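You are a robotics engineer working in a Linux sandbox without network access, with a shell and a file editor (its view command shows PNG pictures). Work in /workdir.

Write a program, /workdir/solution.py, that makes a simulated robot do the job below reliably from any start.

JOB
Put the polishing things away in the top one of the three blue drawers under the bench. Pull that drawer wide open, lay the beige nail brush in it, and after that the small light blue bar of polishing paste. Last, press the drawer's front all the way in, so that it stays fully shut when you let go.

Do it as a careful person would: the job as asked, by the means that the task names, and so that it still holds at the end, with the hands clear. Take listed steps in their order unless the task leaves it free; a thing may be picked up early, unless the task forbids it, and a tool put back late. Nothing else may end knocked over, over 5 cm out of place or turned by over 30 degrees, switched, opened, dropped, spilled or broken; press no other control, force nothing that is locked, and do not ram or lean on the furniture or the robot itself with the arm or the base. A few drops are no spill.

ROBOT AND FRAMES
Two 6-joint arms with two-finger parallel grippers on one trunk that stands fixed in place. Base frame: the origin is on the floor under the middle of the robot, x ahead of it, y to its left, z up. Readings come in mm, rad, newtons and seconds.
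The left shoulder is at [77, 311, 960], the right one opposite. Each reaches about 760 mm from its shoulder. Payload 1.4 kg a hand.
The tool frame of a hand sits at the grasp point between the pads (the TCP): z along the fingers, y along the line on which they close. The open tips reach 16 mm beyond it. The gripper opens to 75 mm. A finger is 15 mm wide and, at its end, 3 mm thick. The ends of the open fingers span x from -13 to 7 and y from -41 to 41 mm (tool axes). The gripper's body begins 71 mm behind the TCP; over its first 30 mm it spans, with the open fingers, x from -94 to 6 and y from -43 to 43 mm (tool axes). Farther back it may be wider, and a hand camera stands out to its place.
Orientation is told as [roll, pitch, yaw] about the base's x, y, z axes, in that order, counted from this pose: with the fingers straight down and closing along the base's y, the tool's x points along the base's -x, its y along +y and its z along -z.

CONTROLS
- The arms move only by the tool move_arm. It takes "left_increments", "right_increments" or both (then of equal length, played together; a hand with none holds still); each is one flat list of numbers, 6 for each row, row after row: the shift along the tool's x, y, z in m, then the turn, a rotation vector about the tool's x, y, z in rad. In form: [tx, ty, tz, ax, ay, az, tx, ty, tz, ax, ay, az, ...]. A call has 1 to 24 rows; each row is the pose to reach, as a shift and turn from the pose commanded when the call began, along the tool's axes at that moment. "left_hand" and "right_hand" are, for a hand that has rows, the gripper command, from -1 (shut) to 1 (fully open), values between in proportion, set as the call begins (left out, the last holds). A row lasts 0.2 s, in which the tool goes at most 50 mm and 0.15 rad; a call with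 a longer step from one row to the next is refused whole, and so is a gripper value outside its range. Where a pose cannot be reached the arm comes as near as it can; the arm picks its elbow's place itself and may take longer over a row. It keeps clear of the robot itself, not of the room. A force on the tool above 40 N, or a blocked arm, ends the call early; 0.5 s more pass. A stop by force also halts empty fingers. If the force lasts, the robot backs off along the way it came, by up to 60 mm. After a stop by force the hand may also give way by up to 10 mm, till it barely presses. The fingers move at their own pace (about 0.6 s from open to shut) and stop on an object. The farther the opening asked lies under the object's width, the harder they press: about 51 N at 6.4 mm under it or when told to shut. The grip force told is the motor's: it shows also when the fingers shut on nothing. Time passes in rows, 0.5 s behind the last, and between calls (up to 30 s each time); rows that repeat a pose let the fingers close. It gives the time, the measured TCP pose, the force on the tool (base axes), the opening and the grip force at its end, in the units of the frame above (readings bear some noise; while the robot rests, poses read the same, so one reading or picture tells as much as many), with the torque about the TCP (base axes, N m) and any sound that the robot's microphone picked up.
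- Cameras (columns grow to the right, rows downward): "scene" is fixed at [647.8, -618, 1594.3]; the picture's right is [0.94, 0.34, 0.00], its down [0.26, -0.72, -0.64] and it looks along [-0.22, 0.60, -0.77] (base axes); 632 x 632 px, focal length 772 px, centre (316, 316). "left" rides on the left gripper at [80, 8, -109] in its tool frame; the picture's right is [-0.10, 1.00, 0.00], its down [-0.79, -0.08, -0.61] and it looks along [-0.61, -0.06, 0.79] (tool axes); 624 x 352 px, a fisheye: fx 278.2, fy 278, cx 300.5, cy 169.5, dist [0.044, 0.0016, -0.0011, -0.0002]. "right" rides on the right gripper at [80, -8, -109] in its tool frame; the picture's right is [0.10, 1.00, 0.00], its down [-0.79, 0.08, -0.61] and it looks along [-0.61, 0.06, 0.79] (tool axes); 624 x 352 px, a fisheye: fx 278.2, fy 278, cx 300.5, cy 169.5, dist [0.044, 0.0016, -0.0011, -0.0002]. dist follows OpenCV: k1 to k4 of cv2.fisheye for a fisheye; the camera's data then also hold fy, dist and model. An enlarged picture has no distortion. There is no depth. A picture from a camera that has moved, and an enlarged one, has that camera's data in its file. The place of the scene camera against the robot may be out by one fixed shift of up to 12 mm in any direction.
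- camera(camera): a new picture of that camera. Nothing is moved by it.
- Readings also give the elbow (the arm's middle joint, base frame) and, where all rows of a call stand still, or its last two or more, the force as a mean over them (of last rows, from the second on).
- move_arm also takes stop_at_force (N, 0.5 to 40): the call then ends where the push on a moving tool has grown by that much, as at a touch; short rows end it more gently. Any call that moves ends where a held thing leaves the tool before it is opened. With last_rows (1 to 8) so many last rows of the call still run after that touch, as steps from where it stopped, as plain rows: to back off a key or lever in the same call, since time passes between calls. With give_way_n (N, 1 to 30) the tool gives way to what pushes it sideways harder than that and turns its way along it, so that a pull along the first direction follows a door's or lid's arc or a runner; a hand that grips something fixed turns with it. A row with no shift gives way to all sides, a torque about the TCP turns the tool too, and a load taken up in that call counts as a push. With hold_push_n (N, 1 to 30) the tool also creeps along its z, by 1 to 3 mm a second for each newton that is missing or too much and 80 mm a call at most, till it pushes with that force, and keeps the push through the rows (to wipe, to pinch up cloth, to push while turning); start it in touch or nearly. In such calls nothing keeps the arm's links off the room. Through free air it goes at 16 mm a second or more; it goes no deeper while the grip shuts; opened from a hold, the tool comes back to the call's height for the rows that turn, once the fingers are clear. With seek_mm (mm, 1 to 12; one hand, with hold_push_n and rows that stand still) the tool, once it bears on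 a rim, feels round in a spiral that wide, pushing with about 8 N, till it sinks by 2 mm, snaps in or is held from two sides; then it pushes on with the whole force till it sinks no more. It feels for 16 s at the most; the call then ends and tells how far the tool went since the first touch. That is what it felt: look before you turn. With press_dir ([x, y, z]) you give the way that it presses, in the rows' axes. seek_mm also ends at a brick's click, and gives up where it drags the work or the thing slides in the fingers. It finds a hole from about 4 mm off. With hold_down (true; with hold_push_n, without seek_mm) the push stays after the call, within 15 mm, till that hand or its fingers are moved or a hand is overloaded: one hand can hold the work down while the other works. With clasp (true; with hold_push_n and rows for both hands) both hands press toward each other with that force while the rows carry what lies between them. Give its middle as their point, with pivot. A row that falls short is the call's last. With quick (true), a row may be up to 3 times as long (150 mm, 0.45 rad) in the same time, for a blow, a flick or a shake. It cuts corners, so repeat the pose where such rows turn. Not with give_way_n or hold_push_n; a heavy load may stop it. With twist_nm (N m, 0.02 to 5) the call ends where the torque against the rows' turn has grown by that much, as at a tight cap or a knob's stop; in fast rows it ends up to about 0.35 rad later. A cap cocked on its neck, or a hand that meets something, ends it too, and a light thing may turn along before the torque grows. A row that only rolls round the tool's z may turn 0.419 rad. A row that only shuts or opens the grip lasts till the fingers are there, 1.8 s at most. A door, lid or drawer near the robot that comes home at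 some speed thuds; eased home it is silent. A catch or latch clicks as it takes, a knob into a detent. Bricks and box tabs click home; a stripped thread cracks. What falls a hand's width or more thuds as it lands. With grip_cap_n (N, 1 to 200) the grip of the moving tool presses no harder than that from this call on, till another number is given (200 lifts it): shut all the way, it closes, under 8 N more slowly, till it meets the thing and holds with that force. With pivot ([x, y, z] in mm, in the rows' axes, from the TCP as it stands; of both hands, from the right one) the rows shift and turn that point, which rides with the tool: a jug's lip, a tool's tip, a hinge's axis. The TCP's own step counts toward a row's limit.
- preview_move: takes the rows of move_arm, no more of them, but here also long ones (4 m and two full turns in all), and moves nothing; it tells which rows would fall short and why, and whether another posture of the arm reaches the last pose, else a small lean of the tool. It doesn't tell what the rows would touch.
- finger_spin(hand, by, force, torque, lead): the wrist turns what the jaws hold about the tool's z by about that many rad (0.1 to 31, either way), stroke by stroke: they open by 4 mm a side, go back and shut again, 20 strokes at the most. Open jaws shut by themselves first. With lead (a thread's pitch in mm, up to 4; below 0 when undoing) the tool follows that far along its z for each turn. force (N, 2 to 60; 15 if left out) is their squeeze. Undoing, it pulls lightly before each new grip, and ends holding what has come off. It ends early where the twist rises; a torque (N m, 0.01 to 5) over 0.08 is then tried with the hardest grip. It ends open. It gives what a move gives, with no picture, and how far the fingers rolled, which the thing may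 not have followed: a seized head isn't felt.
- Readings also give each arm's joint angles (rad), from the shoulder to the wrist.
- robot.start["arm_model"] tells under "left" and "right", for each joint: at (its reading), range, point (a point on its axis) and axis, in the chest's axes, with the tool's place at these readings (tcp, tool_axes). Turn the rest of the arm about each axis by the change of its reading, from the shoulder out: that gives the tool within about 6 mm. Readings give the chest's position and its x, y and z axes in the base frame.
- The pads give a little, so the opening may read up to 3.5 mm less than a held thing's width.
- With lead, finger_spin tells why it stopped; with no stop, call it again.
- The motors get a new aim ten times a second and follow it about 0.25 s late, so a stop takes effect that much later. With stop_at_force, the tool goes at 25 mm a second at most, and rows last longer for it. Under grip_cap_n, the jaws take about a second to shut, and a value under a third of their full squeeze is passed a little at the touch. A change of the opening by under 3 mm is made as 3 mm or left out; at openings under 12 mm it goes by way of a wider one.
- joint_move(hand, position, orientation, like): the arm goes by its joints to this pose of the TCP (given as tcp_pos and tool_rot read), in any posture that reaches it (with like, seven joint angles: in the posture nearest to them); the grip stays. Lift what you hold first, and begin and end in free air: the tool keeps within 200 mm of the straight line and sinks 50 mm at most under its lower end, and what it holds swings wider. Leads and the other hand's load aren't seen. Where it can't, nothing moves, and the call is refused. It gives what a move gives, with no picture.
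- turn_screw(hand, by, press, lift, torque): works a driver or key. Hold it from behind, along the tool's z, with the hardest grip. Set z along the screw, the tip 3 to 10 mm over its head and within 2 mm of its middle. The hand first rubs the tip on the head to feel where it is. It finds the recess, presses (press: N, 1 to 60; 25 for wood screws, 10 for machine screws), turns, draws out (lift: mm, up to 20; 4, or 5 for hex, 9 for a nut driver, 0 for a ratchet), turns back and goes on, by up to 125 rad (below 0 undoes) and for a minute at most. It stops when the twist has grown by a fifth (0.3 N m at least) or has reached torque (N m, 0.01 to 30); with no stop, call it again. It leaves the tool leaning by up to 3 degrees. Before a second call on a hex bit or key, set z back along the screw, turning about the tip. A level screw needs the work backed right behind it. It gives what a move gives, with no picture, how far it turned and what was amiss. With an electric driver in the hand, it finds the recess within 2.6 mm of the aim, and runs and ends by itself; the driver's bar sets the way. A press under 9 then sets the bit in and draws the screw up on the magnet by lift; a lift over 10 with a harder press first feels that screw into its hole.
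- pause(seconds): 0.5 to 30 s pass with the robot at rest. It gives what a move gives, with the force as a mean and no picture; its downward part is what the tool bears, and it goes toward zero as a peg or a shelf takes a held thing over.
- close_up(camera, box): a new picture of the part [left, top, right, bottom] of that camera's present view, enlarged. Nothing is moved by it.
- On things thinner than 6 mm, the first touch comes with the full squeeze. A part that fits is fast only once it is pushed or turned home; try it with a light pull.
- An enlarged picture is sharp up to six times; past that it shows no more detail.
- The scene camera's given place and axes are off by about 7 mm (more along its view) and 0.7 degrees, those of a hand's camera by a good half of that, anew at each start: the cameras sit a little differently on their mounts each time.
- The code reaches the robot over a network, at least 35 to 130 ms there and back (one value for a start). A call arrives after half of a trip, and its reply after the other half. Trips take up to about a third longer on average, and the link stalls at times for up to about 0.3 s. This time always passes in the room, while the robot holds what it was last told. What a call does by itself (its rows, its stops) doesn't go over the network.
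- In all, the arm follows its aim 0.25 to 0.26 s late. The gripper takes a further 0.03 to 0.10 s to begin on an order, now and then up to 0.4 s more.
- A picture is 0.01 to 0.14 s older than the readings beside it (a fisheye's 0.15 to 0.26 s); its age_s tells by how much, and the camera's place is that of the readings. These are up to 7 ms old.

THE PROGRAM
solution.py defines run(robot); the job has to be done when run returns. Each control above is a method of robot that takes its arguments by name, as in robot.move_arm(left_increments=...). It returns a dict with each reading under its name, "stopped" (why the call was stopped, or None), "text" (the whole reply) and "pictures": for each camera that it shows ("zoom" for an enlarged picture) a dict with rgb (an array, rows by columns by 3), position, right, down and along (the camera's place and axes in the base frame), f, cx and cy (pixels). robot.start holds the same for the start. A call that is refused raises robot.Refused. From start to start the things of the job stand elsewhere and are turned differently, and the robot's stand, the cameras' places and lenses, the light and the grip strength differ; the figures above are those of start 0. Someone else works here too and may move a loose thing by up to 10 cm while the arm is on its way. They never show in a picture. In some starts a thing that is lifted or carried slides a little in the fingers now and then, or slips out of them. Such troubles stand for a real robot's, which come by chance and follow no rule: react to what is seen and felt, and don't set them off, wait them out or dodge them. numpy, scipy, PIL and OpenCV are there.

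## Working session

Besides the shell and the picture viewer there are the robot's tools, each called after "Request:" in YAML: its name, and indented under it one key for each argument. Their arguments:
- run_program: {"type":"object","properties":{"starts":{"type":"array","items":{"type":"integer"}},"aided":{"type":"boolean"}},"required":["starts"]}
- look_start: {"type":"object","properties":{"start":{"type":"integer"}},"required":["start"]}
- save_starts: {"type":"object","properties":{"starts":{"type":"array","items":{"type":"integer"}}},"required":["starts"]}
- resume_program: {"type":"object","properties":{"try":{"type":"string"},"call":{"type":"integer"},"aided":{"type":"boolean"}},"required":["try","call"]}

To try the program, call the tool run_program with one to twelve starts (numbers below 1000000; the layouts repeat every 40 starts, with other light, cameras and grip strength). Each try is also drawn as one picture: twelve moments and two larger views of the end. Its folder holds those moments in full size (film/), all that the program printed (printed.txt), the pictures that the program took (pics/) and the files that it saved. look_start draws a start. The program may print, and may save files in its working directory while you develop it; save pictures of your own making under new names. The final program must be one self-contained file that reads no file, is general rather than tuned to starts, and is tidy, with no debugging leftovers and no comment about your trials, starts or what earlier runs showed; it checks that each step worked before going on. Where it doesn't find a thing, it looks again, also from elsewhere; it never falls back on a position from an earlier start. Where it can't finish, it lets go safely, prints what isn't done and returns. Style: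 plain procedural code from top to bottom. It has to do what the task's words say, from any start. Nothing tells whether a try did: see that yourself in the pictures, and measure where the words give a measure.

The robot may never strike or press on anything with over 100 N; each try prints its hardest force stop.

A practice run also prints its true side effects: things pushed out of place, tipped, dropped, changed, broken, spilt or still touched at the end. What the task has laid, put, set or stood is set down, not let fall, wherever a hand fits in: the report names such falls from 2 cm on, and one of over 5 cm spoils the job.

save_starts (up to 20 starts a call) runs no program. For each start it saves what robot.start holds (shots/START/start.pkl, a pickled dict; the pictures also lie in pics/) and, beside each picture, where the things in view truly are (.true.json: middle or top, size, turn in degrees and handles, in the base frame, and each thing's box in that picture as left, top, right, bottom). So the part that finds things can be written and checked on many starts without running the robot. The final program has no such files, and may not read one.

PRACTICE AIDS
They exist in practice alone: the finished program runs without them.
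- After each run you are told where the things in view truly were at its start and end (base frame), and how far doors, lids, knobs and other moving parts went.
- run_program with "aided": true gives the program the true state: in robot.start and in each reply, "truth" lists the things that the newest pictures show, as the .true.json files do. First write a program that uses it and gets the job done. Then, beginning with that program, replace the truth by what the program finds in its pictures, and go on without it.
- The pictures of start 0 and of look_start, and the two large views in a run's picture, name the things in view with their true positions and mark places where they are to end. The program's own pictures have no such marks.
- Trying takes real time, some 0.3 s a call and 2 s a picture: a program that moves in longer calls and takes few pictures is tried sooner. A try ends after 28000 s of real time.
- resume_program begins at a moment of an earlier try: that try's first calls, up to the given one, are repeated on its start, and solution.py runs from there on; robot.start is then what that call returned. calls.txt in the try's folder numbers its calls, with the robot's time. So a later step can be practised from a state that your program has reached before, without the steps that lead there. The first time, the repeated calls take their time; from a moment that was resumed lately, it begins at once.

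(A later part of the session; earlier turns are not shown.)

View /workdir/pics/m1.png

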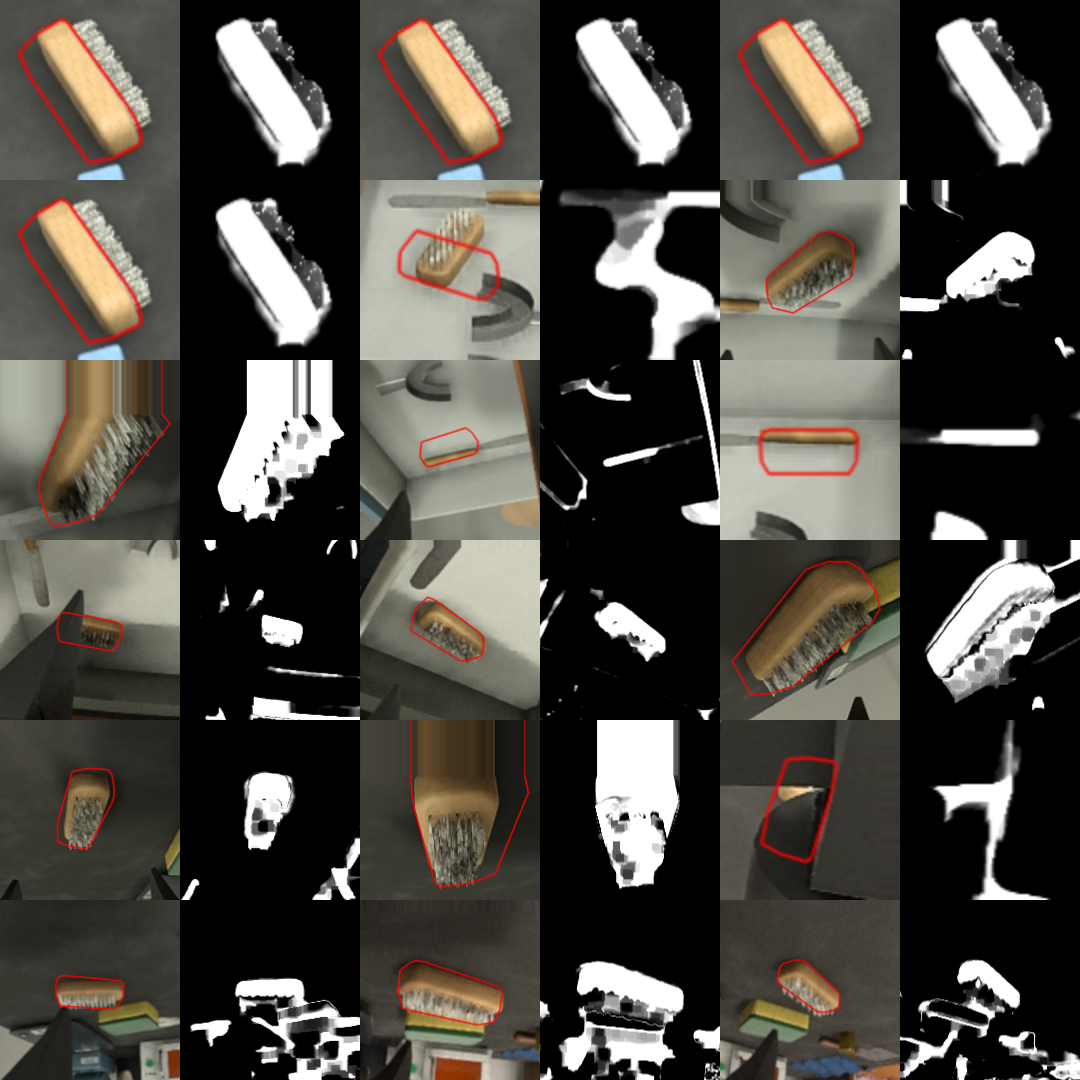

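```bash
cd /workdir; wc -l dev/parts/*.py; cat dev/build.sh; cat dev/parts/a_head.py dev/parts/f_things.py
```

```text
  121 dev/parts/a_head.py
   89 dev/parts/b_kin.py
   84 dev/parts/c_clear.py
  142 dev/parts/d_motion.py
  320 dev/parts/e_vision.py
  158 dev/parts/f_things.py
  187 dev/parts/g_drawer.py
  199 dev/parts/h_plan.py
  271 dev/parts/i_move.py
 1571 total
#!/bin/bash
# usage: build.sh [extra files...]
cd /workdir
cat dev/parts/*.py "$@" > solution.py
"""Put the nail brush and the bar of polishing paste away in the top drawer.

Lengths are in mm and angles in rad. A pose is a pair (position, 3 x 3 axes).
The bench frame has its origin on the floor under the shut top handle, with
x into the bench, y to the left along its edge and z up.
"""
import cv2
import numpy as np
from scipy.ndimage import distance_transform_edt, map_coordinates
from scipy.spatial.transform import Rotation

UP = np.array([0.0, 0.0, 1.0])
FINGERS_DOWN = np.diag([-1.0, 1.0, -1.0])
HANDS = ("left", "right")
SIDE = {"left": 1.0, "right": -1.0}

# The arms. Joints: swing, shoulder, elbow, wrist pitch, wrist yaw, wrist roll.
ARM_ROOT = {"left": np.array([60.0, 300.0, 960.0]), "right": np.array([60.0, -300.0, 960.0])}
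SHOULDER, UPPER_ARM, WRIST_LINK, TOOL_LENGTH, TOOL_OFFSET = 20.0, 264.0, 74.0, 166.3, 44.0
FOREARM, FOREARM_BEND = np.hypot(245.0, 60.0), np.arctan2(60.0, 245.0)
JOINT_LOW = np.array([-2.4, -1.4, 0.0, -1.5, -1.5, -2.02])
JOINT_HIGH = np.array([2.4, 2.03, 2.95, 1.5, 1.5, 2.02])
FULL_OPENING = 75.0
ABOVE = 60.0
FIRM_GRIP, LIGHT_GRIP = 20.0, 4.0

# The furniture, in the bench frame.
BENCH_TOP, BENCH_UNDERSIDE, BENCH_EDGE, BENCH_END, BENCH_CLEAR = 780.0, 749.0, -13.0, -250.0, 255.0
FRONT_FACE, FRONT_BACK, FRONT_HALF, FRONT_TOP, FRONT_SEAM, FRONT_FOOT = 33.0, 51.0, 202.0, 697.0, 570.0, 83.0
HANDLE_HEIGHTS, HANDLE_HALF, HANDLE_RADIUS = (648.0, 512.0, 306.0), 61.0, 5.0
DRAWER_FLOOR, DRAWER_RIM, DRAWER_HALF, DRAWER_BACK, DRAWER_TRAVEL = 579.0, 677.0, 177.0, 373.0, 320.0
DRAWER_SPOTS = np.moveaxis(np.mgrid[70:321:5, -160:161:5, 579:580][..., 0], 0, -1).astype(float)
CONTENTS_HEIGHT = 20.0

# The things: length, width and height.
BRUSH, PASTE = "nail brush", "bar of polishing paste"
SIZE = {BRUSH: (95.0, 36.0, 34.0), PASTE: (70.0, 25.0, 18.0)}


class Trouble(Exception):
    """A step that could not be done."""


# ---------------------------------------------------------------- geometry

def unit(v):
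    v = np.asarray(v, float)
    return v / (np.linalg.norm(v, axis=-1, keepdims=True) + 1e-12)


def turn(rotvec):
    """The matrix of a rotation vector (or of many)."""
    return Rotation.from_rotvec(np.reshape(rotvec, (-1, 3))).as_matrix().reshape(np.shape(rotvec) + (3,))


def about(axis, angle):
    """The matrix that turns by an angle (or by many) about the x, y or z axis."""
    return turn(np.multiply.outer(angle, np.eye(3)["xyz".index(axis)]))


def turn_between(a, b):
    """The rotation vector, in base axes, that takes axes a to axes b."""
    return Rotation.from_matrix(b @ np.swapaxes(a, -1, -2)).as_rotvec()


def level(yaw):
    """The horizontal direction with this yaw."""
    yaw = np.asarray(yaw, float)
    return np.stack([np.cos(yaw), np.sin(yaw), 0 * yaw], -1)


def heading(direction):
    """The yaw of a direction."""
    return np.arctan2(direction[1], direction[0])


def tool_axes(yaw, lean, roll=0.0):
    """Fingers leaning from straight down toward yaw, then rolled about that horizontal direction."""
    return about("z", yaw) @ about("x", roll) @ about("y", -lean) @ FINGERS_DOWN


def grid(*ranges):
    """Every combination of the ranges, as flat arrays."""
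    return [a.ravel() for a in np.meshgrid(*ranges, indexing="ij")]


def straight(a, b, step=8.0):
    """Closely spaced poses from pose a to pose b, both included."""
    w = turn_between(a[1], b[1])
    count = int(max(np.linalg.norm(b[0] - a[0]), 300 * np.linalg.norm(w)) / step) + 2
    t = np.linspace(0, 1, count)[:, None]
    return a[0] + t * (b[0] - a[0]), turn(t * w) @ a[1]


def to_bench(job, points):
    origin, axes = job["bench"]
    return (np.asarray(points, float) - origin) @ axes


def from_bench(job, points):
    origin, axes = job["bench"]
    return origin + np.asarray(points, float) @ axes.T


def bench_yaw(job):
    return heading(job["bench"][1][:, 0])


def solve(residuals, x, noise):
    """Fit x, whose parts are likely to lie within 1 of zero, so that the residuals vanish. Outliers count little.

    Gives x and its covariance.
    """
    steps = np.eye(len(x))
    for _ in range(8):
        r = residuals(x)
        slope = np.stack([residuals(x + 1e-4 * step) - r for step in steps], 1) / 1e-4
        weighted = slope.T / (noise ** 2 + r ** 2) / 3
        covariance = np.linalg.inv(weighted @ slope + steps)
        x = x - covariance @ (weighted @ r + x)
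    return x, covariance

# ------------------------------------------------------- seeing the things

BLEED = 0.7


def rounded_block(length, width, foot, top, radius, rounding):
    """Points that span a block with round corners and a rounded top."""
    corner = level(np.radians([0, 45, 90]))
    rings = [[length / 2 - radius, width / 2 - radius, z] + (radius - inset) * corner
             for z, inset in ((foot, rounding / 2), (top - rounding, 0.0), (top, rounding))]
    return np.vstack([np.vstack(rings) * [a, b, 1] for a in (-1, 1) for b in (-1, 1)])


def outlines(name):
    """A thing's outline as it stands, and then for each way that it may have tumbled.

    Each is points about the middle of its foot, and how crisp the outline is at each of them.
    """
    length, width, height = SIZE[name]
    if name == BRUSH:
        solid, rolls = rounded_block(length, width, 14.0, height, 10.5, 2.5), (-np.pi / 2, np.pi / 2, np.pi)
        whole = np.vstack([solid, np.stack(grid([-BL, BL], [-BW, BW], [BZ]), 1)])
    else:
        solid, rolls = rounded_block(length, width, 0.0, height, 2.0, 1.5), (np.pi / 2,)
        whole = solid
    crisp = np.where(np.arange(len(whole)) < len(solid), 1.0, CRISP)
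    tumbled = [(whole - height / 2 * UP) @ about("x", roll).T + (height if roll == np.pi else width) / 2 * UP for roll in rolls]
    return [(solid, crisp)] + [(points, crisp) for points in tumbled]


BL,BW,BZ,CRISP=39,12,1,0.4


def fine_detail(view, size):
    """For each pixel, the contrast of what is finer there than so many pixels."""
    light, disc = cv2.GaussianBlur(view["light"], (0, 0), 0.8), cv2.getStructuringElement(cv2.MORPH_ELLIPSE, (size, size))
    return cv2.morphologyEx(light, cv2.MORPH_CLOSE, disc) - cv2.morphologyEx(light, cv2.MORPH_OPEN, disc)


def above(image, value, softness=0.08):
    return np.clip((image - value) / softness + 0.5, 0, 1)


def colour_fit(view, name):
    """For each pixel, from 0 to 1, how well its colour fits the thing."""
    tint = view["blue"] * (-1 if name == BRUSH else 1)
    return (above(tint, 0.19) * above(-tint, -0.66) * above(-np.abs(view["green"] - 0.04), -0.11, 0.04)
            * above(view["light"], np.median(view["light"]) - 1.1, 0.3))


def small_patches(view, name, floor):
    """The patches of the thing's colour that are not too large to belong to it."""
    coloured = cv2.morphologyEx((colour_fit(view, name) > 0.5).astype(np.uint8), cv2.MORPH_OPEN, np.ones((3, 3), np.uint8))
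    count, patches = cv2.connectedComponents(coloured * (view["hidden"] == 0))
    places, labels = cast(view, view["camera"], np.argwhere(patches)[:, ::-1] + 0.5, floor + 15), patches[patches > 0]
    small = [False] + [np.ptp(places[labels == k], axis=0).max() < 240 for k in range(1, count)]
    return np.array(small, np.uint8)[patches]


def appearances(view, name, floor):
    """The ways in which a thing may show: an outline, and how well each pixel fits its inside.

    On the dark bench, a thing's top may glare. A tumbled brush shows its bristles.
    """
    brightest = view["rgb"].max(2).astype(np.float32)
    glare = above(brightest, 0.93 * np.percentile(brightest, 99.8), 12) * above(view["blue"] * (-1 if name == BRUSH else 1), -0.06)
    like = np.maximum(colour_fit(view, name), glare * (floor == BENCH_TOP))
    bristles = above(fine_detail(view, 21 if view["eye"] == "scene" else 13), 0.28, 0.15) * above(-view["blue"], -0.15)
    bristles = cv2.morphologyEx(bristles * (name == BRUSH), cv2.MORPH_CLOSE, np.ones((7, 7), np.uint8))
    standing, *tumbled = outlines(name)
    return [(*standing, like)] + [(*outline, np.maximum(like, bristles)) for outline in tumbled]


def outline_match(view, appearance, guesses, margin):
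    """How well each guess (x, y, z, yaw) has fitting pixels just inside its outline and not just outside."""
    points, crisp, like = appearance
    pixels = project(view, view["camera"], guesses[:, None, :3] + points @ np.swapaxes(about("z", guesses[:, 3]), 1, 2))
    outward = level(np.linspace(0, 2 * np.pi, 20, endpoint=False))[:, :2]
    outermost = np.argmax(pixels @ outward.T, 1)
    corners = np.take_along_axis(pixels, outermost[..., None], 1)
    sides = np.roll(corners, -1, 1) - corners
    edge = corners + np.array([0.17, 0.5, 0.83])[:, None, None, None] * sides
    weight = np.linalg.norm(sides, axis=-1)
    across = unit(sides[..., ::-1] * [1, -1])
    edge = edge + BLEED * across
    across = across * (1.0 + margin * weight.sum(1) / 300)[:, None, None]
    weight *= np.minimum(crisp[outermost], np.roll(crisp[outermost], -1, 1))
    seen = sample(view["hidden"], edge, 1) == 0
    core = (edge + corners.mean(1, keepdims=True)) / 2
    inside = 0.7 * sample(like, edge - across, 0) + 0.3 * sample(like, core, 0)
    match = (weight * seen * (inside - sample(like, edge + across, 0))).sum((0, 2))
    return match / ((weight * np.where(seen, 1, 0.4)).sum((0, 2)) + 1e-9)


def fit_thing(view, appearance, guess):
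    """Refine a guess at a thing's place. Gives how well its outline then matches, and the place."""
    chance = np.random.default_rng(0)
    sight, best = unit(guess[:3] - view["camera"][0]), guess
    for size in (6.0, 4.0, 3.0, 2.0, 1.3, 0.8, 0.5):
        steps = chance.normal(0, size, (250, 5))
        tries = best + np.c_[steps[:, :3] * [0.6, 0.6, 0.3] + steps[:, 4:] * sight, 0.025 * steps[:, 3]]
        scores = outline_match(view, appearance, tries, size) - 0.0015 * (tries[:, 2] - guess[2]) ** 2
        best = tries[np.argsort(scores)[-12:]].mean(0)
    return outline_match(view, appearance, best[None], 2.0)[0], best


def best_fit(view, name, floor, fit):
    """The better of what fit gives for a standing thing and, unless that is very good, for a tumbled one."""
    standing, *tumbled = appearances(view, name, floor)
    fits = [fit(standing)]
    if fits[0][0] < 0.88:
        fits += [(score - 0.05, place) for score, place in map(fit, tumbled)]
        DEBUG("tumbled?", np.array([100 * f[0] for f in fits]))
    return max(fits, key=lambda pair: pair[0])


def find_thing(job, view, name, floor):
    """How well and where the view shows a thing lying on the bench's top or the drawer's floor: (x, y, z, yaw)."""
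    if floor == BENCH_TOP:
        low, high = (BENCH_EDGE - 10, BENCH_END), (BENCH_CLEAR - 10, 650)
    else:
        low, high = (FRONT_BACK - job["out"], -DRAWER_HALF), (DRAWER_BACK - job["out"], DRAWER_HALF)
    near_colour = cv2.dilate(small_patches(view, name, floor), np.ones((15, 15), np.uint8)) > 0

    def fit(appearance):
        solid = cv2.erode(appearance[2], np.ones((5, 5), np.uint8)) > 0.5
        pixels = np.argwhere(solid & near_colour & (view["hidden"] == 0))[:, ::-1] + 0.5
        places = cast(view, view["camera"], pixels, floor + SIZE[name][2] - 9)
        flat, steep = to_bench(job, places)[:, :2], unit(view["camera"][0] - places)[:, 2] > 0.2
        places = np.unique(np.round(places[((flat > low) & (flat < high)).all(1) & steep, :2] / 7), axis=0) * 7
        if not len(places):
            return 0.0, None
        which, yaws = grid(np.random.default_rng(0).permutation(len(places))[:900], np.radians(np.arange(0, 180, 20)))
        guesses = np.c_[places[which], 0 * yaws + floor, yaws]
        rough, found = outline_match(view, appearance, guesses, 6.0), []
        for _ in range(3):
            guess = guesses[np.argmax(rough)]
            rough[np.linalg.norm(guesses[:, :2] - guess[:2], axis=1) < 40] = -1
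            found.append(fit_thing(view, appearance, guess))
        return max(found, key=lambda pair: pair[0])

    score, place = best_fit(view, name, floor, fit)
    DEBUG("find", view["eye"], name[:4], floor, round(100 * score), *([] if place is None else [to_bench(job, place[:3]), np.degrees([place[3] - bench_yaw(job)])]))
    return score, place


def see_contents(job, view):
    """Note which spots of the open drawer's floor the view shows to be taken, and which free."""
    out = job["out"]
    spots = DRAWER_SPOTS - [out, 0, 0]
    pixels = project(view, view["camera"], from_bench(job, spots))
    hidden = cv2.dilate(view["hidden"], np.ones((9, 9), np.uint8))
    walls = [(np.subtract(low, 5), np.add(high, 5)) for low, high in furniture_boxes(out) if high[2] > DRAWER_FLOOR]
    seen = (sample(hidden, pixels, 1) == 0) & ~behind_boxes(to_bench(job, view["camera"][0]), spots, walls, 1.0)
    taken = (fine_detail(view, 15) > 0.1) | (np.abs(view["blue"]) > 0.22)
    taken = cv2.dilate(taken.astype(np.uint8), np.ones((3, 3), np.uint8))
    job["taken"] = np.where(seen, sample(taken, pixels, 0) > 0, job["taken"])
```

```bash
cd /workdir; cat dev/parts/h_plan.py dev/parts/i_move.py
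```

```text
# ------------------------------------------------- planning with the things

def floor_of(place):
    return BENCH_TOP if place[2] > FRONT_TOP else DRAWER_FLOOR


def lean_of(pose):
    return np.arccos(-pose[1][..., 2, 2])


def yaw_of(pose):
    """The horizontal direction of the fingers, square to the line on which they close."""
    return np.arctan2(-pose[1][..., 0, 1], pose[1][..., 1, 1])


def tip_depth(lean):
    """How far the fingertips reach below the TCP."""
    return np.maximum(5 * np.sin(lean) + 13 * np.cos(lean), 16 * np.cos(lean) - 9 * np.sin(lean))


def raised(pose, height):
    return pose[0] + height * UP, pose[1]


def withdrawn(pose, distance):
    """The pose so far upward and back along the fingers."""
    return pose[0] + distance * unit(UP - pose[1][..., 2]), pose[1]


def one_of(poses, k):
    return poses[0][k], poses[1][k]


def tightness(gaps, wanted):
    """The cost of leaving less room than wanted; an overlap is ruled out."""
    return np.where(gaps > 0, 5 * np.maximum(1 - gaps / wanted, 0) ** 2, np.inf)


def tilt_cost(tilt):
    return 4 * tilt ** 2


def touching(name, poses, along, height, tilt):
    """Where the hand is when the low end of a tilted thing first touches, if the thing lies flat at these poses."""
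    reach = SIZE[name][0] / 2 - np.sign(tilt) * along
    ahead = np.sign(tilt) * reach * (1 - np.cos(tilt)) + height * np.sin(tilt)
    rise = reach * np.abs(np.sin(tilt)) - height * (1 - np.cos(tilt))
    return poses[0] + ahead[:, None] * level(yaw_of(poses)) + rise[:, None] * UP, poses[1]


def place_options(job, hand, name, along, height, lean):
    """The ways to lay a thing on the free floor of the drawer, if it was taken so far along, so high and with this lean.

    Gives their costs, the hand's poses at the first touch and at the end, and the thing's places.
    """
    length, width, _ = SIZE[name]
    inward, aside, yaws = grid(np.arange(90, 320, 12.0) - job["out"], np.arange(-144, 145, 12.0),
                               bench_yaw(job) + np.radians(np.arange(-105, 106, 15)))
    middles = from_bench(job, np.c_[inward, aside, 0 * aside + DRAWER_FLOOR])
    spine = middles[:, None] + level(yaws)[:, None] * (np.linspace(-0.5, 0.5, 5)[:, None] * (length - width)) + 15 * UP
    walls = [box for box in furniture_boxes(job["out"]) if box[1][2] > DRAWER_FLOOR]
    room = np.minimum(gaps_to_boxes(to_bench(job, spine), width / 2, walls), gaps_to_loose(job, spine, width / 2, name))
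    room = room.min(1) - 6
    which, leans = grid(np.flatnonzero(room > 0), np.radians(np.arange(10, 53, 6)))
    heights = np.maximum(height, tip_depth(leans))
    poses = middles[which] + along * level(yaws[which]) + heights[:, None] * UP, tool_axes(yaws[which], leans)
    touch = touching(name, poses, along, height, lean - leans)
    spare = np.minimum(motor_angles(job, hand, poses)[1], motor_angles(job, hand, touch)[1] + 5) - 3
    which, poses, touch, spare = which[spare > 0], one_of(poses, spare > 0), one_of(touch, spare > 0), spare[spare > 0]
    gaps = np.min([clearance(job, hand, poses, width + 22, skip=14, but=name),
                   clearance(job, hand, withdrawn(touch, 12), width, skip=10, but=name) - 4,
                   clearance(job, hand, withdrawn(touch, 40), width, but=name) - 6], 0)
    cost = tightness(room[which], 28) + tightness(gaps, 22) + tightness(spare, 18)
    return cost, touch, poses, np.c_[middles[which], yaws[which]]


def laying_costs(job, name):
    """For each hand that can lay the thing in the drawer: the costs and leans of its best ways to."""
    found = {}
    for hand in HANDS:
        cost, _, poses, _ = place_options(job, hand, name, -5.0, SIZE[name][2] / 2 + 3, 1.0)
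        leans = lean_of(poses).round(2)
        if np.isfinite(cost).any():
            found[hand] = np.array([(cost[leans == lean].min(), lean) for lean in np.unique(leans)]).T
    return found


def plan_grasp(job, name, place, laying):
    """The best grasp of a thing at this place, such that it can then be laid in the drawer.

    The jaws may come askew: they turn the thing as they shut.
    """
    length, _, height = SIZE[name]
    ends, skews, leans, rolls, alongs = grid([0, np.pi], np.radians(np.arange(-48, 49, 8)), np.radians(np.arange(0, 81, 4)),
                                             np.radians([-8, -4, 0, 4, 8]), np.linspace(-0.4, 0.16, 8) * length)
    heights = tip_depth(leans) + np.maximum(height - 25, 1.5 + 30 * np.abs(rolls))
    grasps = (place[:3] + alongs[:, None] * level(place[3] + ends) + heights[:, None] * UP,
              tool_axes(place[3] + ends + skews, leans, rolls))
    awkward = 6 * skews ** 2 + 50 * rolls ** 2 + 25 * (alongs / length) ** 2
    best = {"cost": np.inf}
    for hand, (lay_costs, lay_leans) in laying.items():
        q, spare = motor_angles(job, hand, grasps)
        near = np.flatnonzero(spare > 2)
        poses = one_of(grasps, near)
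        centres, radii = robot_balls(hand, poses, q[near], FULL_OPENING)
        slack = np.minimum(*(gaps_to_thing(centres + lift * UP, radii, name, place).min(1) for lift in (0, 10)))
        gaps = np.minimum(clearance(job, hand, poses, FULL_OPENING, skip=14, but=name),
                          clearance(job, hand, raised(poses, ABOVE), FULL_OPENING, but=name))
        cost = (awkward[near] + 2 * tightness(slack, 11) + tightness(gaps, 16) + tightness(spare[near], 14)
                + (lay_costs + tilt_cost(leans[near, None] - lay_leans)).min(1))
        if len(cost) and cost.min() < best["cost"]:
            k = np.argmin(cost)
            best = {"cost": cost[k], "hand": hand, "pose": one_of(poses, k), "along": alongs[near[k]], "opening": FULL_OPENING, "slack": slack[k]}
    return best


def shoves(job, name, place):
    """Ways to move a thing on the bench with shut fingertips: their cost, the tips' path and the thing's place after.

    A push beside one end turns it about the other end. A light press on its top draws it toward the edge.
    """
    length, width, height = SIZE[name]
    ways = []
    for end, side, angle in zip(*grid([-1, 1], [-1, 1], np.radians([22, 36, 50]))):
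        along, ahead = end * level(place[3]), side * level(place[3] + np.pi / 2)
        pivot, swings = place[:3] - 0.5 * length * along, about("z", end * side * np.linspace(0, angle, 4))
        contact = place[:3] + 0.32 * length * along - (width / 2 + 5) * ahead + (height / 2 - 1) * UP
        ways.append((3.0, np.vstack([contact - 13 * ahead, pivot + swings @ (contact - pivot)]),
                     np.r_[pivot + swings[-1] @ (place[:3] - pivot), place[3] + end * side * angle]))
    for back, aside in zip(*grid([-35, -60, -90], [-40, 0, 40])):
        shift = job["bench"][1] @ [back, aside, 0]
        contact = place[:3] - 0.15 * width * unit(shift) + (height + 9) * UP
        ways.append((0.3 * height, np.vstack([contact, contact - 10 * UP + np.linspace(0, 1, 4)[:, None] * shift]),
                     place + np.r_[shift, 0]))
    return [way for way in ways if 20 < to_bench(job, way[2][:3])[0] < BENCH_CLEAR - 50]


def plan_shoves(job, name, place, laying):
    """For each hand, its best way to bring a thing into a place where either hand can grasp it."""
    length, width, height = SIZE[name]
    asides, leans, rolls = grid(np.radians(np.arange(-45, 46, 15)), np.radians(np.arange(24, 86, 5)),
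                                np.radians([-60, -30, 0, 30, 60]))
    best = {hand: {"cost": np.inf} for hand in HANDS}
    for effort, tips, after in shoves(job, name, place):
        spine = after[:3] + np.linspace(-0.5, 0.5, 5)[:, None] * (length - width) * level(after[3]) + 10 * UP
        effort += tightness(gaps_to_loose(job, spine, width / 2, name).min(), 20)
        then = None
        for hand in HANDS:
            axes = tool_axes(heading(place[:3] - ARM_ROOT[hand]) + asides, leans) @ about("z", rolls)
            paths = tips[:, None] - axes @ [-3, 0, 10], np.repeat(axes[None], len(tips), 0)
            q, spare = motor_angles(job, hand, paths)
            centres, radii = robot_balls(hand, paths, q, 0.0)
            slack = np.minimum(gaps_to_thing(centres[0], radii, name, place).min(1) + 2,
                               gaps_to_thing(centres[-1, :, 4:], radii[4:], name, after).min(1))
            gaps = np.minimum(clearance(job, hand, paths, 0.0, skip=14, but=name).min(0),
                              clearance(job, hand, raised(one_of(paths, 0), ABOVE), 0.0))
            cost = effort + asides ** 2 + rolls ** 2 + tightness(slack, 8) + tightness(gaps, 14) + tightness(spare.min(0), 10)
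            k = np.argmin(cost)
            if cost[k] < best[hand]["cost"]:
                then = then or min(plan_grasp(job, name, after, laying)["cost"], 20 + to_bench(job, after[:3])[0] / 5)
                if cost[k] + then < best[hand]["cost"]:
                    best[hand] = {"cost": cost[k] + then, "hand": hand, "pose": (paths[0][0, k], axes[k]), "opening": 0.0,
                            "push": tips - tips[0], "after": after, "dbg": (np.r_[(after - place)[:3] @ job["bench"][1], np.degrees([after[3] - place[3], asides[k], leans[k], rolls[k]])].round(), cost[k], then)}
    return list(best.values())


def plan_taking(job, name, handicap):
    """The best first move on a thing: a grasp, or a shove where that makes the grasp much easier."""
    place, laying = job["things"][name], laying_costs(job, name)
    plans = [plan_grasp(job, name, place, {hand: laying[hand]}) for hand in laying]
    if floor_of(place) == BENCH_TOP and min([5] + [plan["cost"] for plan in plans]) == 5:
        plans += plan_shoves(job, name, place, laying)
    return min((plan for plan in plans if "hand" in plan), key=lambda plan: plan["cost"] + handicap[plan["hand"]], default={})


def cost_of_next(job, name, place):
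    """How hard it will be to put the other thing away once this one lies at this place."""
    later = dict(job, things={**job["things"], name: place})
    cost = 0.0
    for following in job["things"].keys() - {name, *job["laid"]}:
        laying = laying_costs(later, following)
        cost += min(40, *(plan_grasp(later, following, job["things"][following] + [0, 0, 0, angle], laying)["cost"]
                          + 4 * abs(angle) for angle in (0.0, -0.8, 0.8)))
    return cost


def plan_places(job, name, plan):
    """Some places in the drawer for a thing, best first: the hand's first touch and last pose, and the thing's place."""
    height = plan["pose"][0][2] - job["things"][name][2]
    cost, touch, poses, places = place_options(job, plan["hand"], name, plan["along"], height, lean_of(plan["pose"]))
    cost = cost + tilt_cost(lean_of(plan["pose"]) - lean_of(poses))
    chosen = []
    while len(chosen) < 10 and np.isfinite(cost).any():
        k = np.argmin(cost)
        chosen.append((cost[k] + cost_of_next(job, name, places[k]), k, cost[k]))
        cost[np.linalg.norm(places[:, :2] - places[k, :2], axis=1) < 22] = np.inf
    DEBUG("places", *[np.r_[c, c0, to_bench(job, places[k, :3])[:2].round(), np.degrees([places[k, 3] - bench_yaw(job), lean_of(poses)[k]])] for c, k, c0 in sorted(chosen)[:2]])
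    return [(one_of(touch, k), one_of(poses, k), places[k]) for _, k, _ in sorted(chosen)]

# -------------------------------------------------------- finding the things

def note_things(job, view, name, enough):
    """Note where a view shows the things that are yet to be laid. Tells whether this one was among them."""
    found = {}
    for each in SIZE.keys() - set(job["laid"]):
        score, place = max((find_thing(job, view, each, floor) for floor in (DRAWER_FLOOR, BENCH_TOP)), key=lambda pair: pair[0])
        if score > (enough if each == name else 0.75):
            found[each] = place
    job["things"].update(found)
    return name in found


def aim_into_drawer(job, hand):
    return aim_at(job, hand, from_bench(job, [FRONT_BACK + 135 - job["out"], 0, DRAWER_FLOOR]), 330, bench_yaw(job), 0.1)


def nearer_first(target):
    return sorted(HANDS, key=lambda hand: np.linalg.norm(target - ARM_ROOT[hand]))


def overviews(job):
    """Views of the bench and the drawer, one after another: the scene camera's, then the hands'."""
    rest_both(job)
    yield look(job, "scene")
    for aside in (100, None, 300, -100, 480):
        target = from_bench(job, [90, aside or 0, BENCH_TOP])
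        for hand in nearer_first(target):
            if aim_at(job, hand, target, 300, bench_yaw(job), 0.6) if aside else aim_into_drawer(job, hand):
                yield look(job, hand)


def look_closely(job, name):
    """Look at a thing from nearby, with the hand that can best take it. Gives that hand, or None if it wasn't seen."""
    target, plan = job["things"][name][:3] + SIZE[name][2] / 2 * UP, plan_taking(job, name, dict.fromkeys(HANDS, 0.0))
    hand = plan.get("hand", nearer_first(target)[0])
    yaw, lean = heading(target - ARM_ROOT[hand]), 0.9
    if "hand" in plan and "push" not in plan:
        yaw, lean = yaw_of(plan["pose"]), min(lean_of(plan["pose"]), 0.9)
    for distance, aside, leaning in ((210, 0.0, lean), (280, 0.4, 0.5), (280, -0.4, 0.5)):
        if aim_at(job, hand, target, distance, yaw + aside, leaning) and note_things(job, look(job, hand), name, 0.6):
            return hand
    return None


def seek(job, name):
    """Find a thing, where it was last seen or else anywhere, and look at it closely. Gives the hand that did."""
    hand = name in job["things"] and look_closely(job, name)
    views = overviews(job)
    while not hand:
        job["things"].pop(name, None)
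        view = next(views, None)
        if view is None:
            raise Trouble("the %s was not found" % name)
        hand = note_things(job, view, name, 0.5) and look_closely(job, name)
    return hand


def seen_off(job, hand, name, limit):
    """Look from where the hand is at a thing. Gives how far off its noted place it lies, or None if it isn't there."""
    place, view = job["things"][name], look(job, hand)
    score, seen = best_fit(view, name, floor_of(place), lambda appearance: fit_thing(view, appearance, place))
    DEBUG("still", round(score, 2), (seen - place)[:3] @ job["bench"][1], np.degrees([seen[3] - place[3]]))
    there = score > 0.45 and np.linalg.norm((seen - place)[:3]) < limit and abs(seen[3] - place[3]) < limit / 60
    return (seen - place)[:3] if there else None


# --------------------------------------------------------- moving the things

def holds(job, hand, name):
    return SIZE[name][2] - 5 < opening_of(job, hand) < SIZE[name][1] + 4


def go_straight(job, hand, pose, step):
    """Take the hand straight to a true pose. Tells why it stopped early, if it did."""
    return follow(job, hand, straight(true_pose(job, hand), pose), step=step)


def let_go(job, hand, opening, way_out):
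    """Open the fingers without a jerk and take them off the thing."""
    relax(job, hand)
    nudge(job, hand, opening=opening)
    go_straight(job, hand, way_out, 12)


def come_down(job, hand, pose):
    """From just above, bring the fingertips down beside a thing. Tells whether they got down."""
    def height():
        return true_pose(job, hand)[0][2] - pose[0][2]

    settle(job, hand, raised(pose, np.clip(height(), 26, 34)), 2.0)
    for _ in range(3):
        if height() > 9:
            if nudge(job, hand, pose[0] - true_pose(job, hand)[0], step=7) or job["reading"][hand + "_wrist_force"][2] > 13:
                DEBUG("!! landed", height(), job["reading"][hand + "_wrist_force"])
                return False
    settle(job, hand, pose, 2.0)
    DEBUG("down", (true_pose(job, hand)[0] - pose[0]) @ job["bench"][1], job["reading"][hand + "_wrist_force"])
    return height() < 8


def shove(job, plan):
    """From above a thing, bring the shut fingertips down to it and move it along the planned path."""
    hand, start = plan["hand"], plan["pose"]
    if come_down(job, hand, start):
        place, axes = job["command"][hand]
        if not play(job, hand, (place + plan["push"], np.repeat(axes[None], len(plan["push"]), 0)), step=5):
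            lag = start[0] + plan["push"][-1] - true_pose(job, hand)[0]
            DEBUG("lag", lag @ job["bench"][1], job["reading"][hand + "_wrist_force"])
            nudge(job, hand, np.clip(lag, -12, 12) * [1, 1, 0], step=5)
    relax(job, hand)
    go_straight(job, hand, withdrawn(true_pose(job, hand), ABOVE), 10)


def pick_up(job, name, plan):
    """From above a thing, grip it and lift it. Tells whether it is then held."""
    hand, grasp = plan["hand"], plan["pose"]
    if come_down(job, hand, grasp):
        nudge(job, hand, opening=0, grip_cap_n=FIRM_GRIP)
        nudge(job, hand)
    DEBUG("gripped", opening_of(job, hand), job["reading"][hand + "_grasp_force"], TRUTH(job, hand, name))
    if holds(job, hand, name):
        go_straight(job, hand, raised(grasp, 50), 10)
    DEBUG("lifted", opening_of(job, hand), TRUTH(job, hand, name))
    if holds(job, hand, name):
        return True
    DEBUG("!! not held", opening_of(job, hand), TRUTH(job, hand, name))
    let_go(job, hand, FULL_OPENING, raised(grasp, ABOVE + 20))
    return False


def set_down(job, hand, name, touch, pose):
    """Let the held thing's low end touch, then let it swivel in a light grip until it lies flat, and let go."""
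    settle(job, hand, raised(touch, 10))
    DEBUG("over", opening_of(job, hand), TRUTH(job, hand, name))
    nudge(job, hand, touch[0] - true_pose(job, hand)[0], step=5)
    nudge(job, hand, opening=0, grip_cap_n=LIGHT_GRIP)
    DEBUG("touch", opening_of(job, hand), job["reading"][hand + "_grasp_force"], TRUTH(job, hand, name))
    nudge(job, hand, pose[0] - true_pose(job, hand)[0], step=5)
    settle(job, hand, raised(pose, -2))
    DEBUG("laid", opening_of(job, hand), (true_pose(job, hand)[0] - pose[0]) @ job["bench"][1], job["reading"][hand + "_wrist_force"], TRUTH(job, hand, name))
    let_go(job, hand, SIZE[name][1] + 22, withdrawn(pose, 70))


def lay_in_drawer(job, name, plan, places):
    """Carry the thing in the hand to one of the places and set it down there. Tells whether it stayed in the hand."""
    hand, grasp = plan["hand"], plan["pose"]
    length, width, height = SIZE[name]
    middle = job["things"].pop(name)[:3] + height / 2 * UP - grasp[0]
    spine = middle + np.linspace(-0.5, 0.5, 4)[:, None] * (length - width) * level(yaw_of(grasp))
    load = spine @ grasp[1], np.hypot(width, height) / 2
    for touch, pose, place in places + [(grasp, grasp, None)]:
        path = find_way(job, hand, withdrawn(touch, 40), width, load)
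        DEBUG("way", path is not None)
        stopped = path is None or follow(job, hand, path, step=22) or go_straight(job, hand, withdrawn(touch, 12), 8)
        if not holds(job, hand, name):
            DEBUG("!! slipped", opening_of(job, hand), to_bench(job, true_pose(job, hand)[0]), TRUTH(job, hand, name))
            return False
        if not stopped:
            set_down(job, hand, name, touch, pose)
            if place is not None:
                job["things"][name] = place
            return place is not None
    here = true_pose(job, hand)
    under = BENCH_TOP if to_bench(job, here[0])[0] > BENCH_EDGE else DRAWER_FLOOR
    low = raised(here, under + height / 2 - here[0][2])
    set_down(job, hand, name, low, low)
    raise Trouble("there is no clear way for the %s" % name)


def approach(job, name, plan):
    """Bring the hand just above its planned pose. If the thing is still there, correct the plan and tell so.

    From there, a thing may show badly. One that was found at the same place twice counts as still there.
    """
    hand, place = plan["hand"], job["things"][name]
    if not travel(job, hand, raised(plan["pose"], ABOVE), plan["opening"]):
        return False
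    go_straight(job, hand, raised(plan["pose"], 42), 10)
    DEBUG("above", (true_pose(job, hand)[0] - plan["pose"][0]) @ job["bench"][1])
    off = seen_off(job, hand, name, 18)
    if off is None:
        same, job["doubted"] = np.linalg.norm(place[:3] - job["doubted"]) < 10, place[:3].copy()
        return same
    place[:3] += off * [0.8, 0.8, 0.5]
    plan["pose"] = plan["pose"][0] + off * [0.8, 0.8, 0.5], plan["pose"][1]
    return True


def put_away(job, name):
    """Take a thing from wherever it lies and lay it in the open drawer.

    If it has slipped into the drawer, it is taken up again and set down, as far as a hand fits in beside it.
    """
    placed, tries_in_drawer = False, 0
    for attempt in range(15):
        hand = seek(job, name)
        plan = plan_taking(job, name, {each: (each != hand) * (3 + attempt) for each in HANDS})
        DEBUG("plan", DESC(job, name, plan), TRUTH(job, hand, name))
        if floor_of(job["things"][name]) == DRAWER_FLOOR:
            tries_in_drawer += 1
            if placed or not plan or tries_in_drawer > 4:
                DEBUG("!! left as it is", placed, tries_in_drawer)
                break
        if plan.get("hand") != hand:
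            continue
        places = [] if "push" in plan else plan_places(job, name, plan)
        if not approach(job, name, plan):
            continue
        if "push" in plan:
            shove(job, plan)
            DEBUG("pushed", TRUTH(job, hand, name))
            job["things"][name] = plan["after"]
            continue
        placed = pick_up(job, name, plan) and lay_in_drawer(job, name, plan, places)
        DEBUG("after", TRUTH(job, hand, name))
        off = seen_off(job, hand, name, 30) if placed else None
        if off is not None:
            job["things"][name][:3] += off
            break
    else:
        raise Trouble("the %s could not be put in the drawer" % name)
    job["laid"].append(name)


def get_ready(job):
    """Find the drawers, and learn where the hands truly are against them."""
    find_bench(job)
    rest_both(job)
    if not any([learn_arm(job, hand) for hand in HANDS]):
        raise Trouble("the blue drawers were not seen from nearby")


def check_contents(job):
    """See what lies in the open drawer already."""
    for hand in nearer_first(job["bench"][0]):
        if aim_into_drawer(job, hand):
            return see_contents(job, look(job, hand))
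    raise Trouble("the inside of the drawer could not be seen")


def stand_back(job):
    """Open both hands and take them out of the way, as far as that can be done."""
    for hand in HANDS:
        try:
            relax(job, hand)
            nudge(job, hand, opening=FULL_OPENING)
            if job["bench"] is not None:
                rest(job, hand)
        except (Trouble, job["robot"].Refused) as trouble:
            print("The %s hand stays where it is: %s." % (hand, trouble))


def run(robot):
    job = new_job(robot)
    to_do = ["pull the top drawer wide open", "lay the nail brush in it", "lay the polishing paste in it", "press it shut"]
    try:
        get_ready(job)
        open_drawer(job)
        to_do.pop(0)
        check_contents(job)
        put_away(job, BRUSH)
        to_do.pop(0)
        put_away(job, PASTE)
        to_do.pop(0)
        shut_drawer(job)
        print("The nail brush and the polishing paste are in the top drawer, and it is shut.")
    except (Trouble, robot.Refused) as trouble:
        print("Stopped: %s. Not done: %s." % (trouble, "; ".join(to_do)))
    stand_back(job)
```

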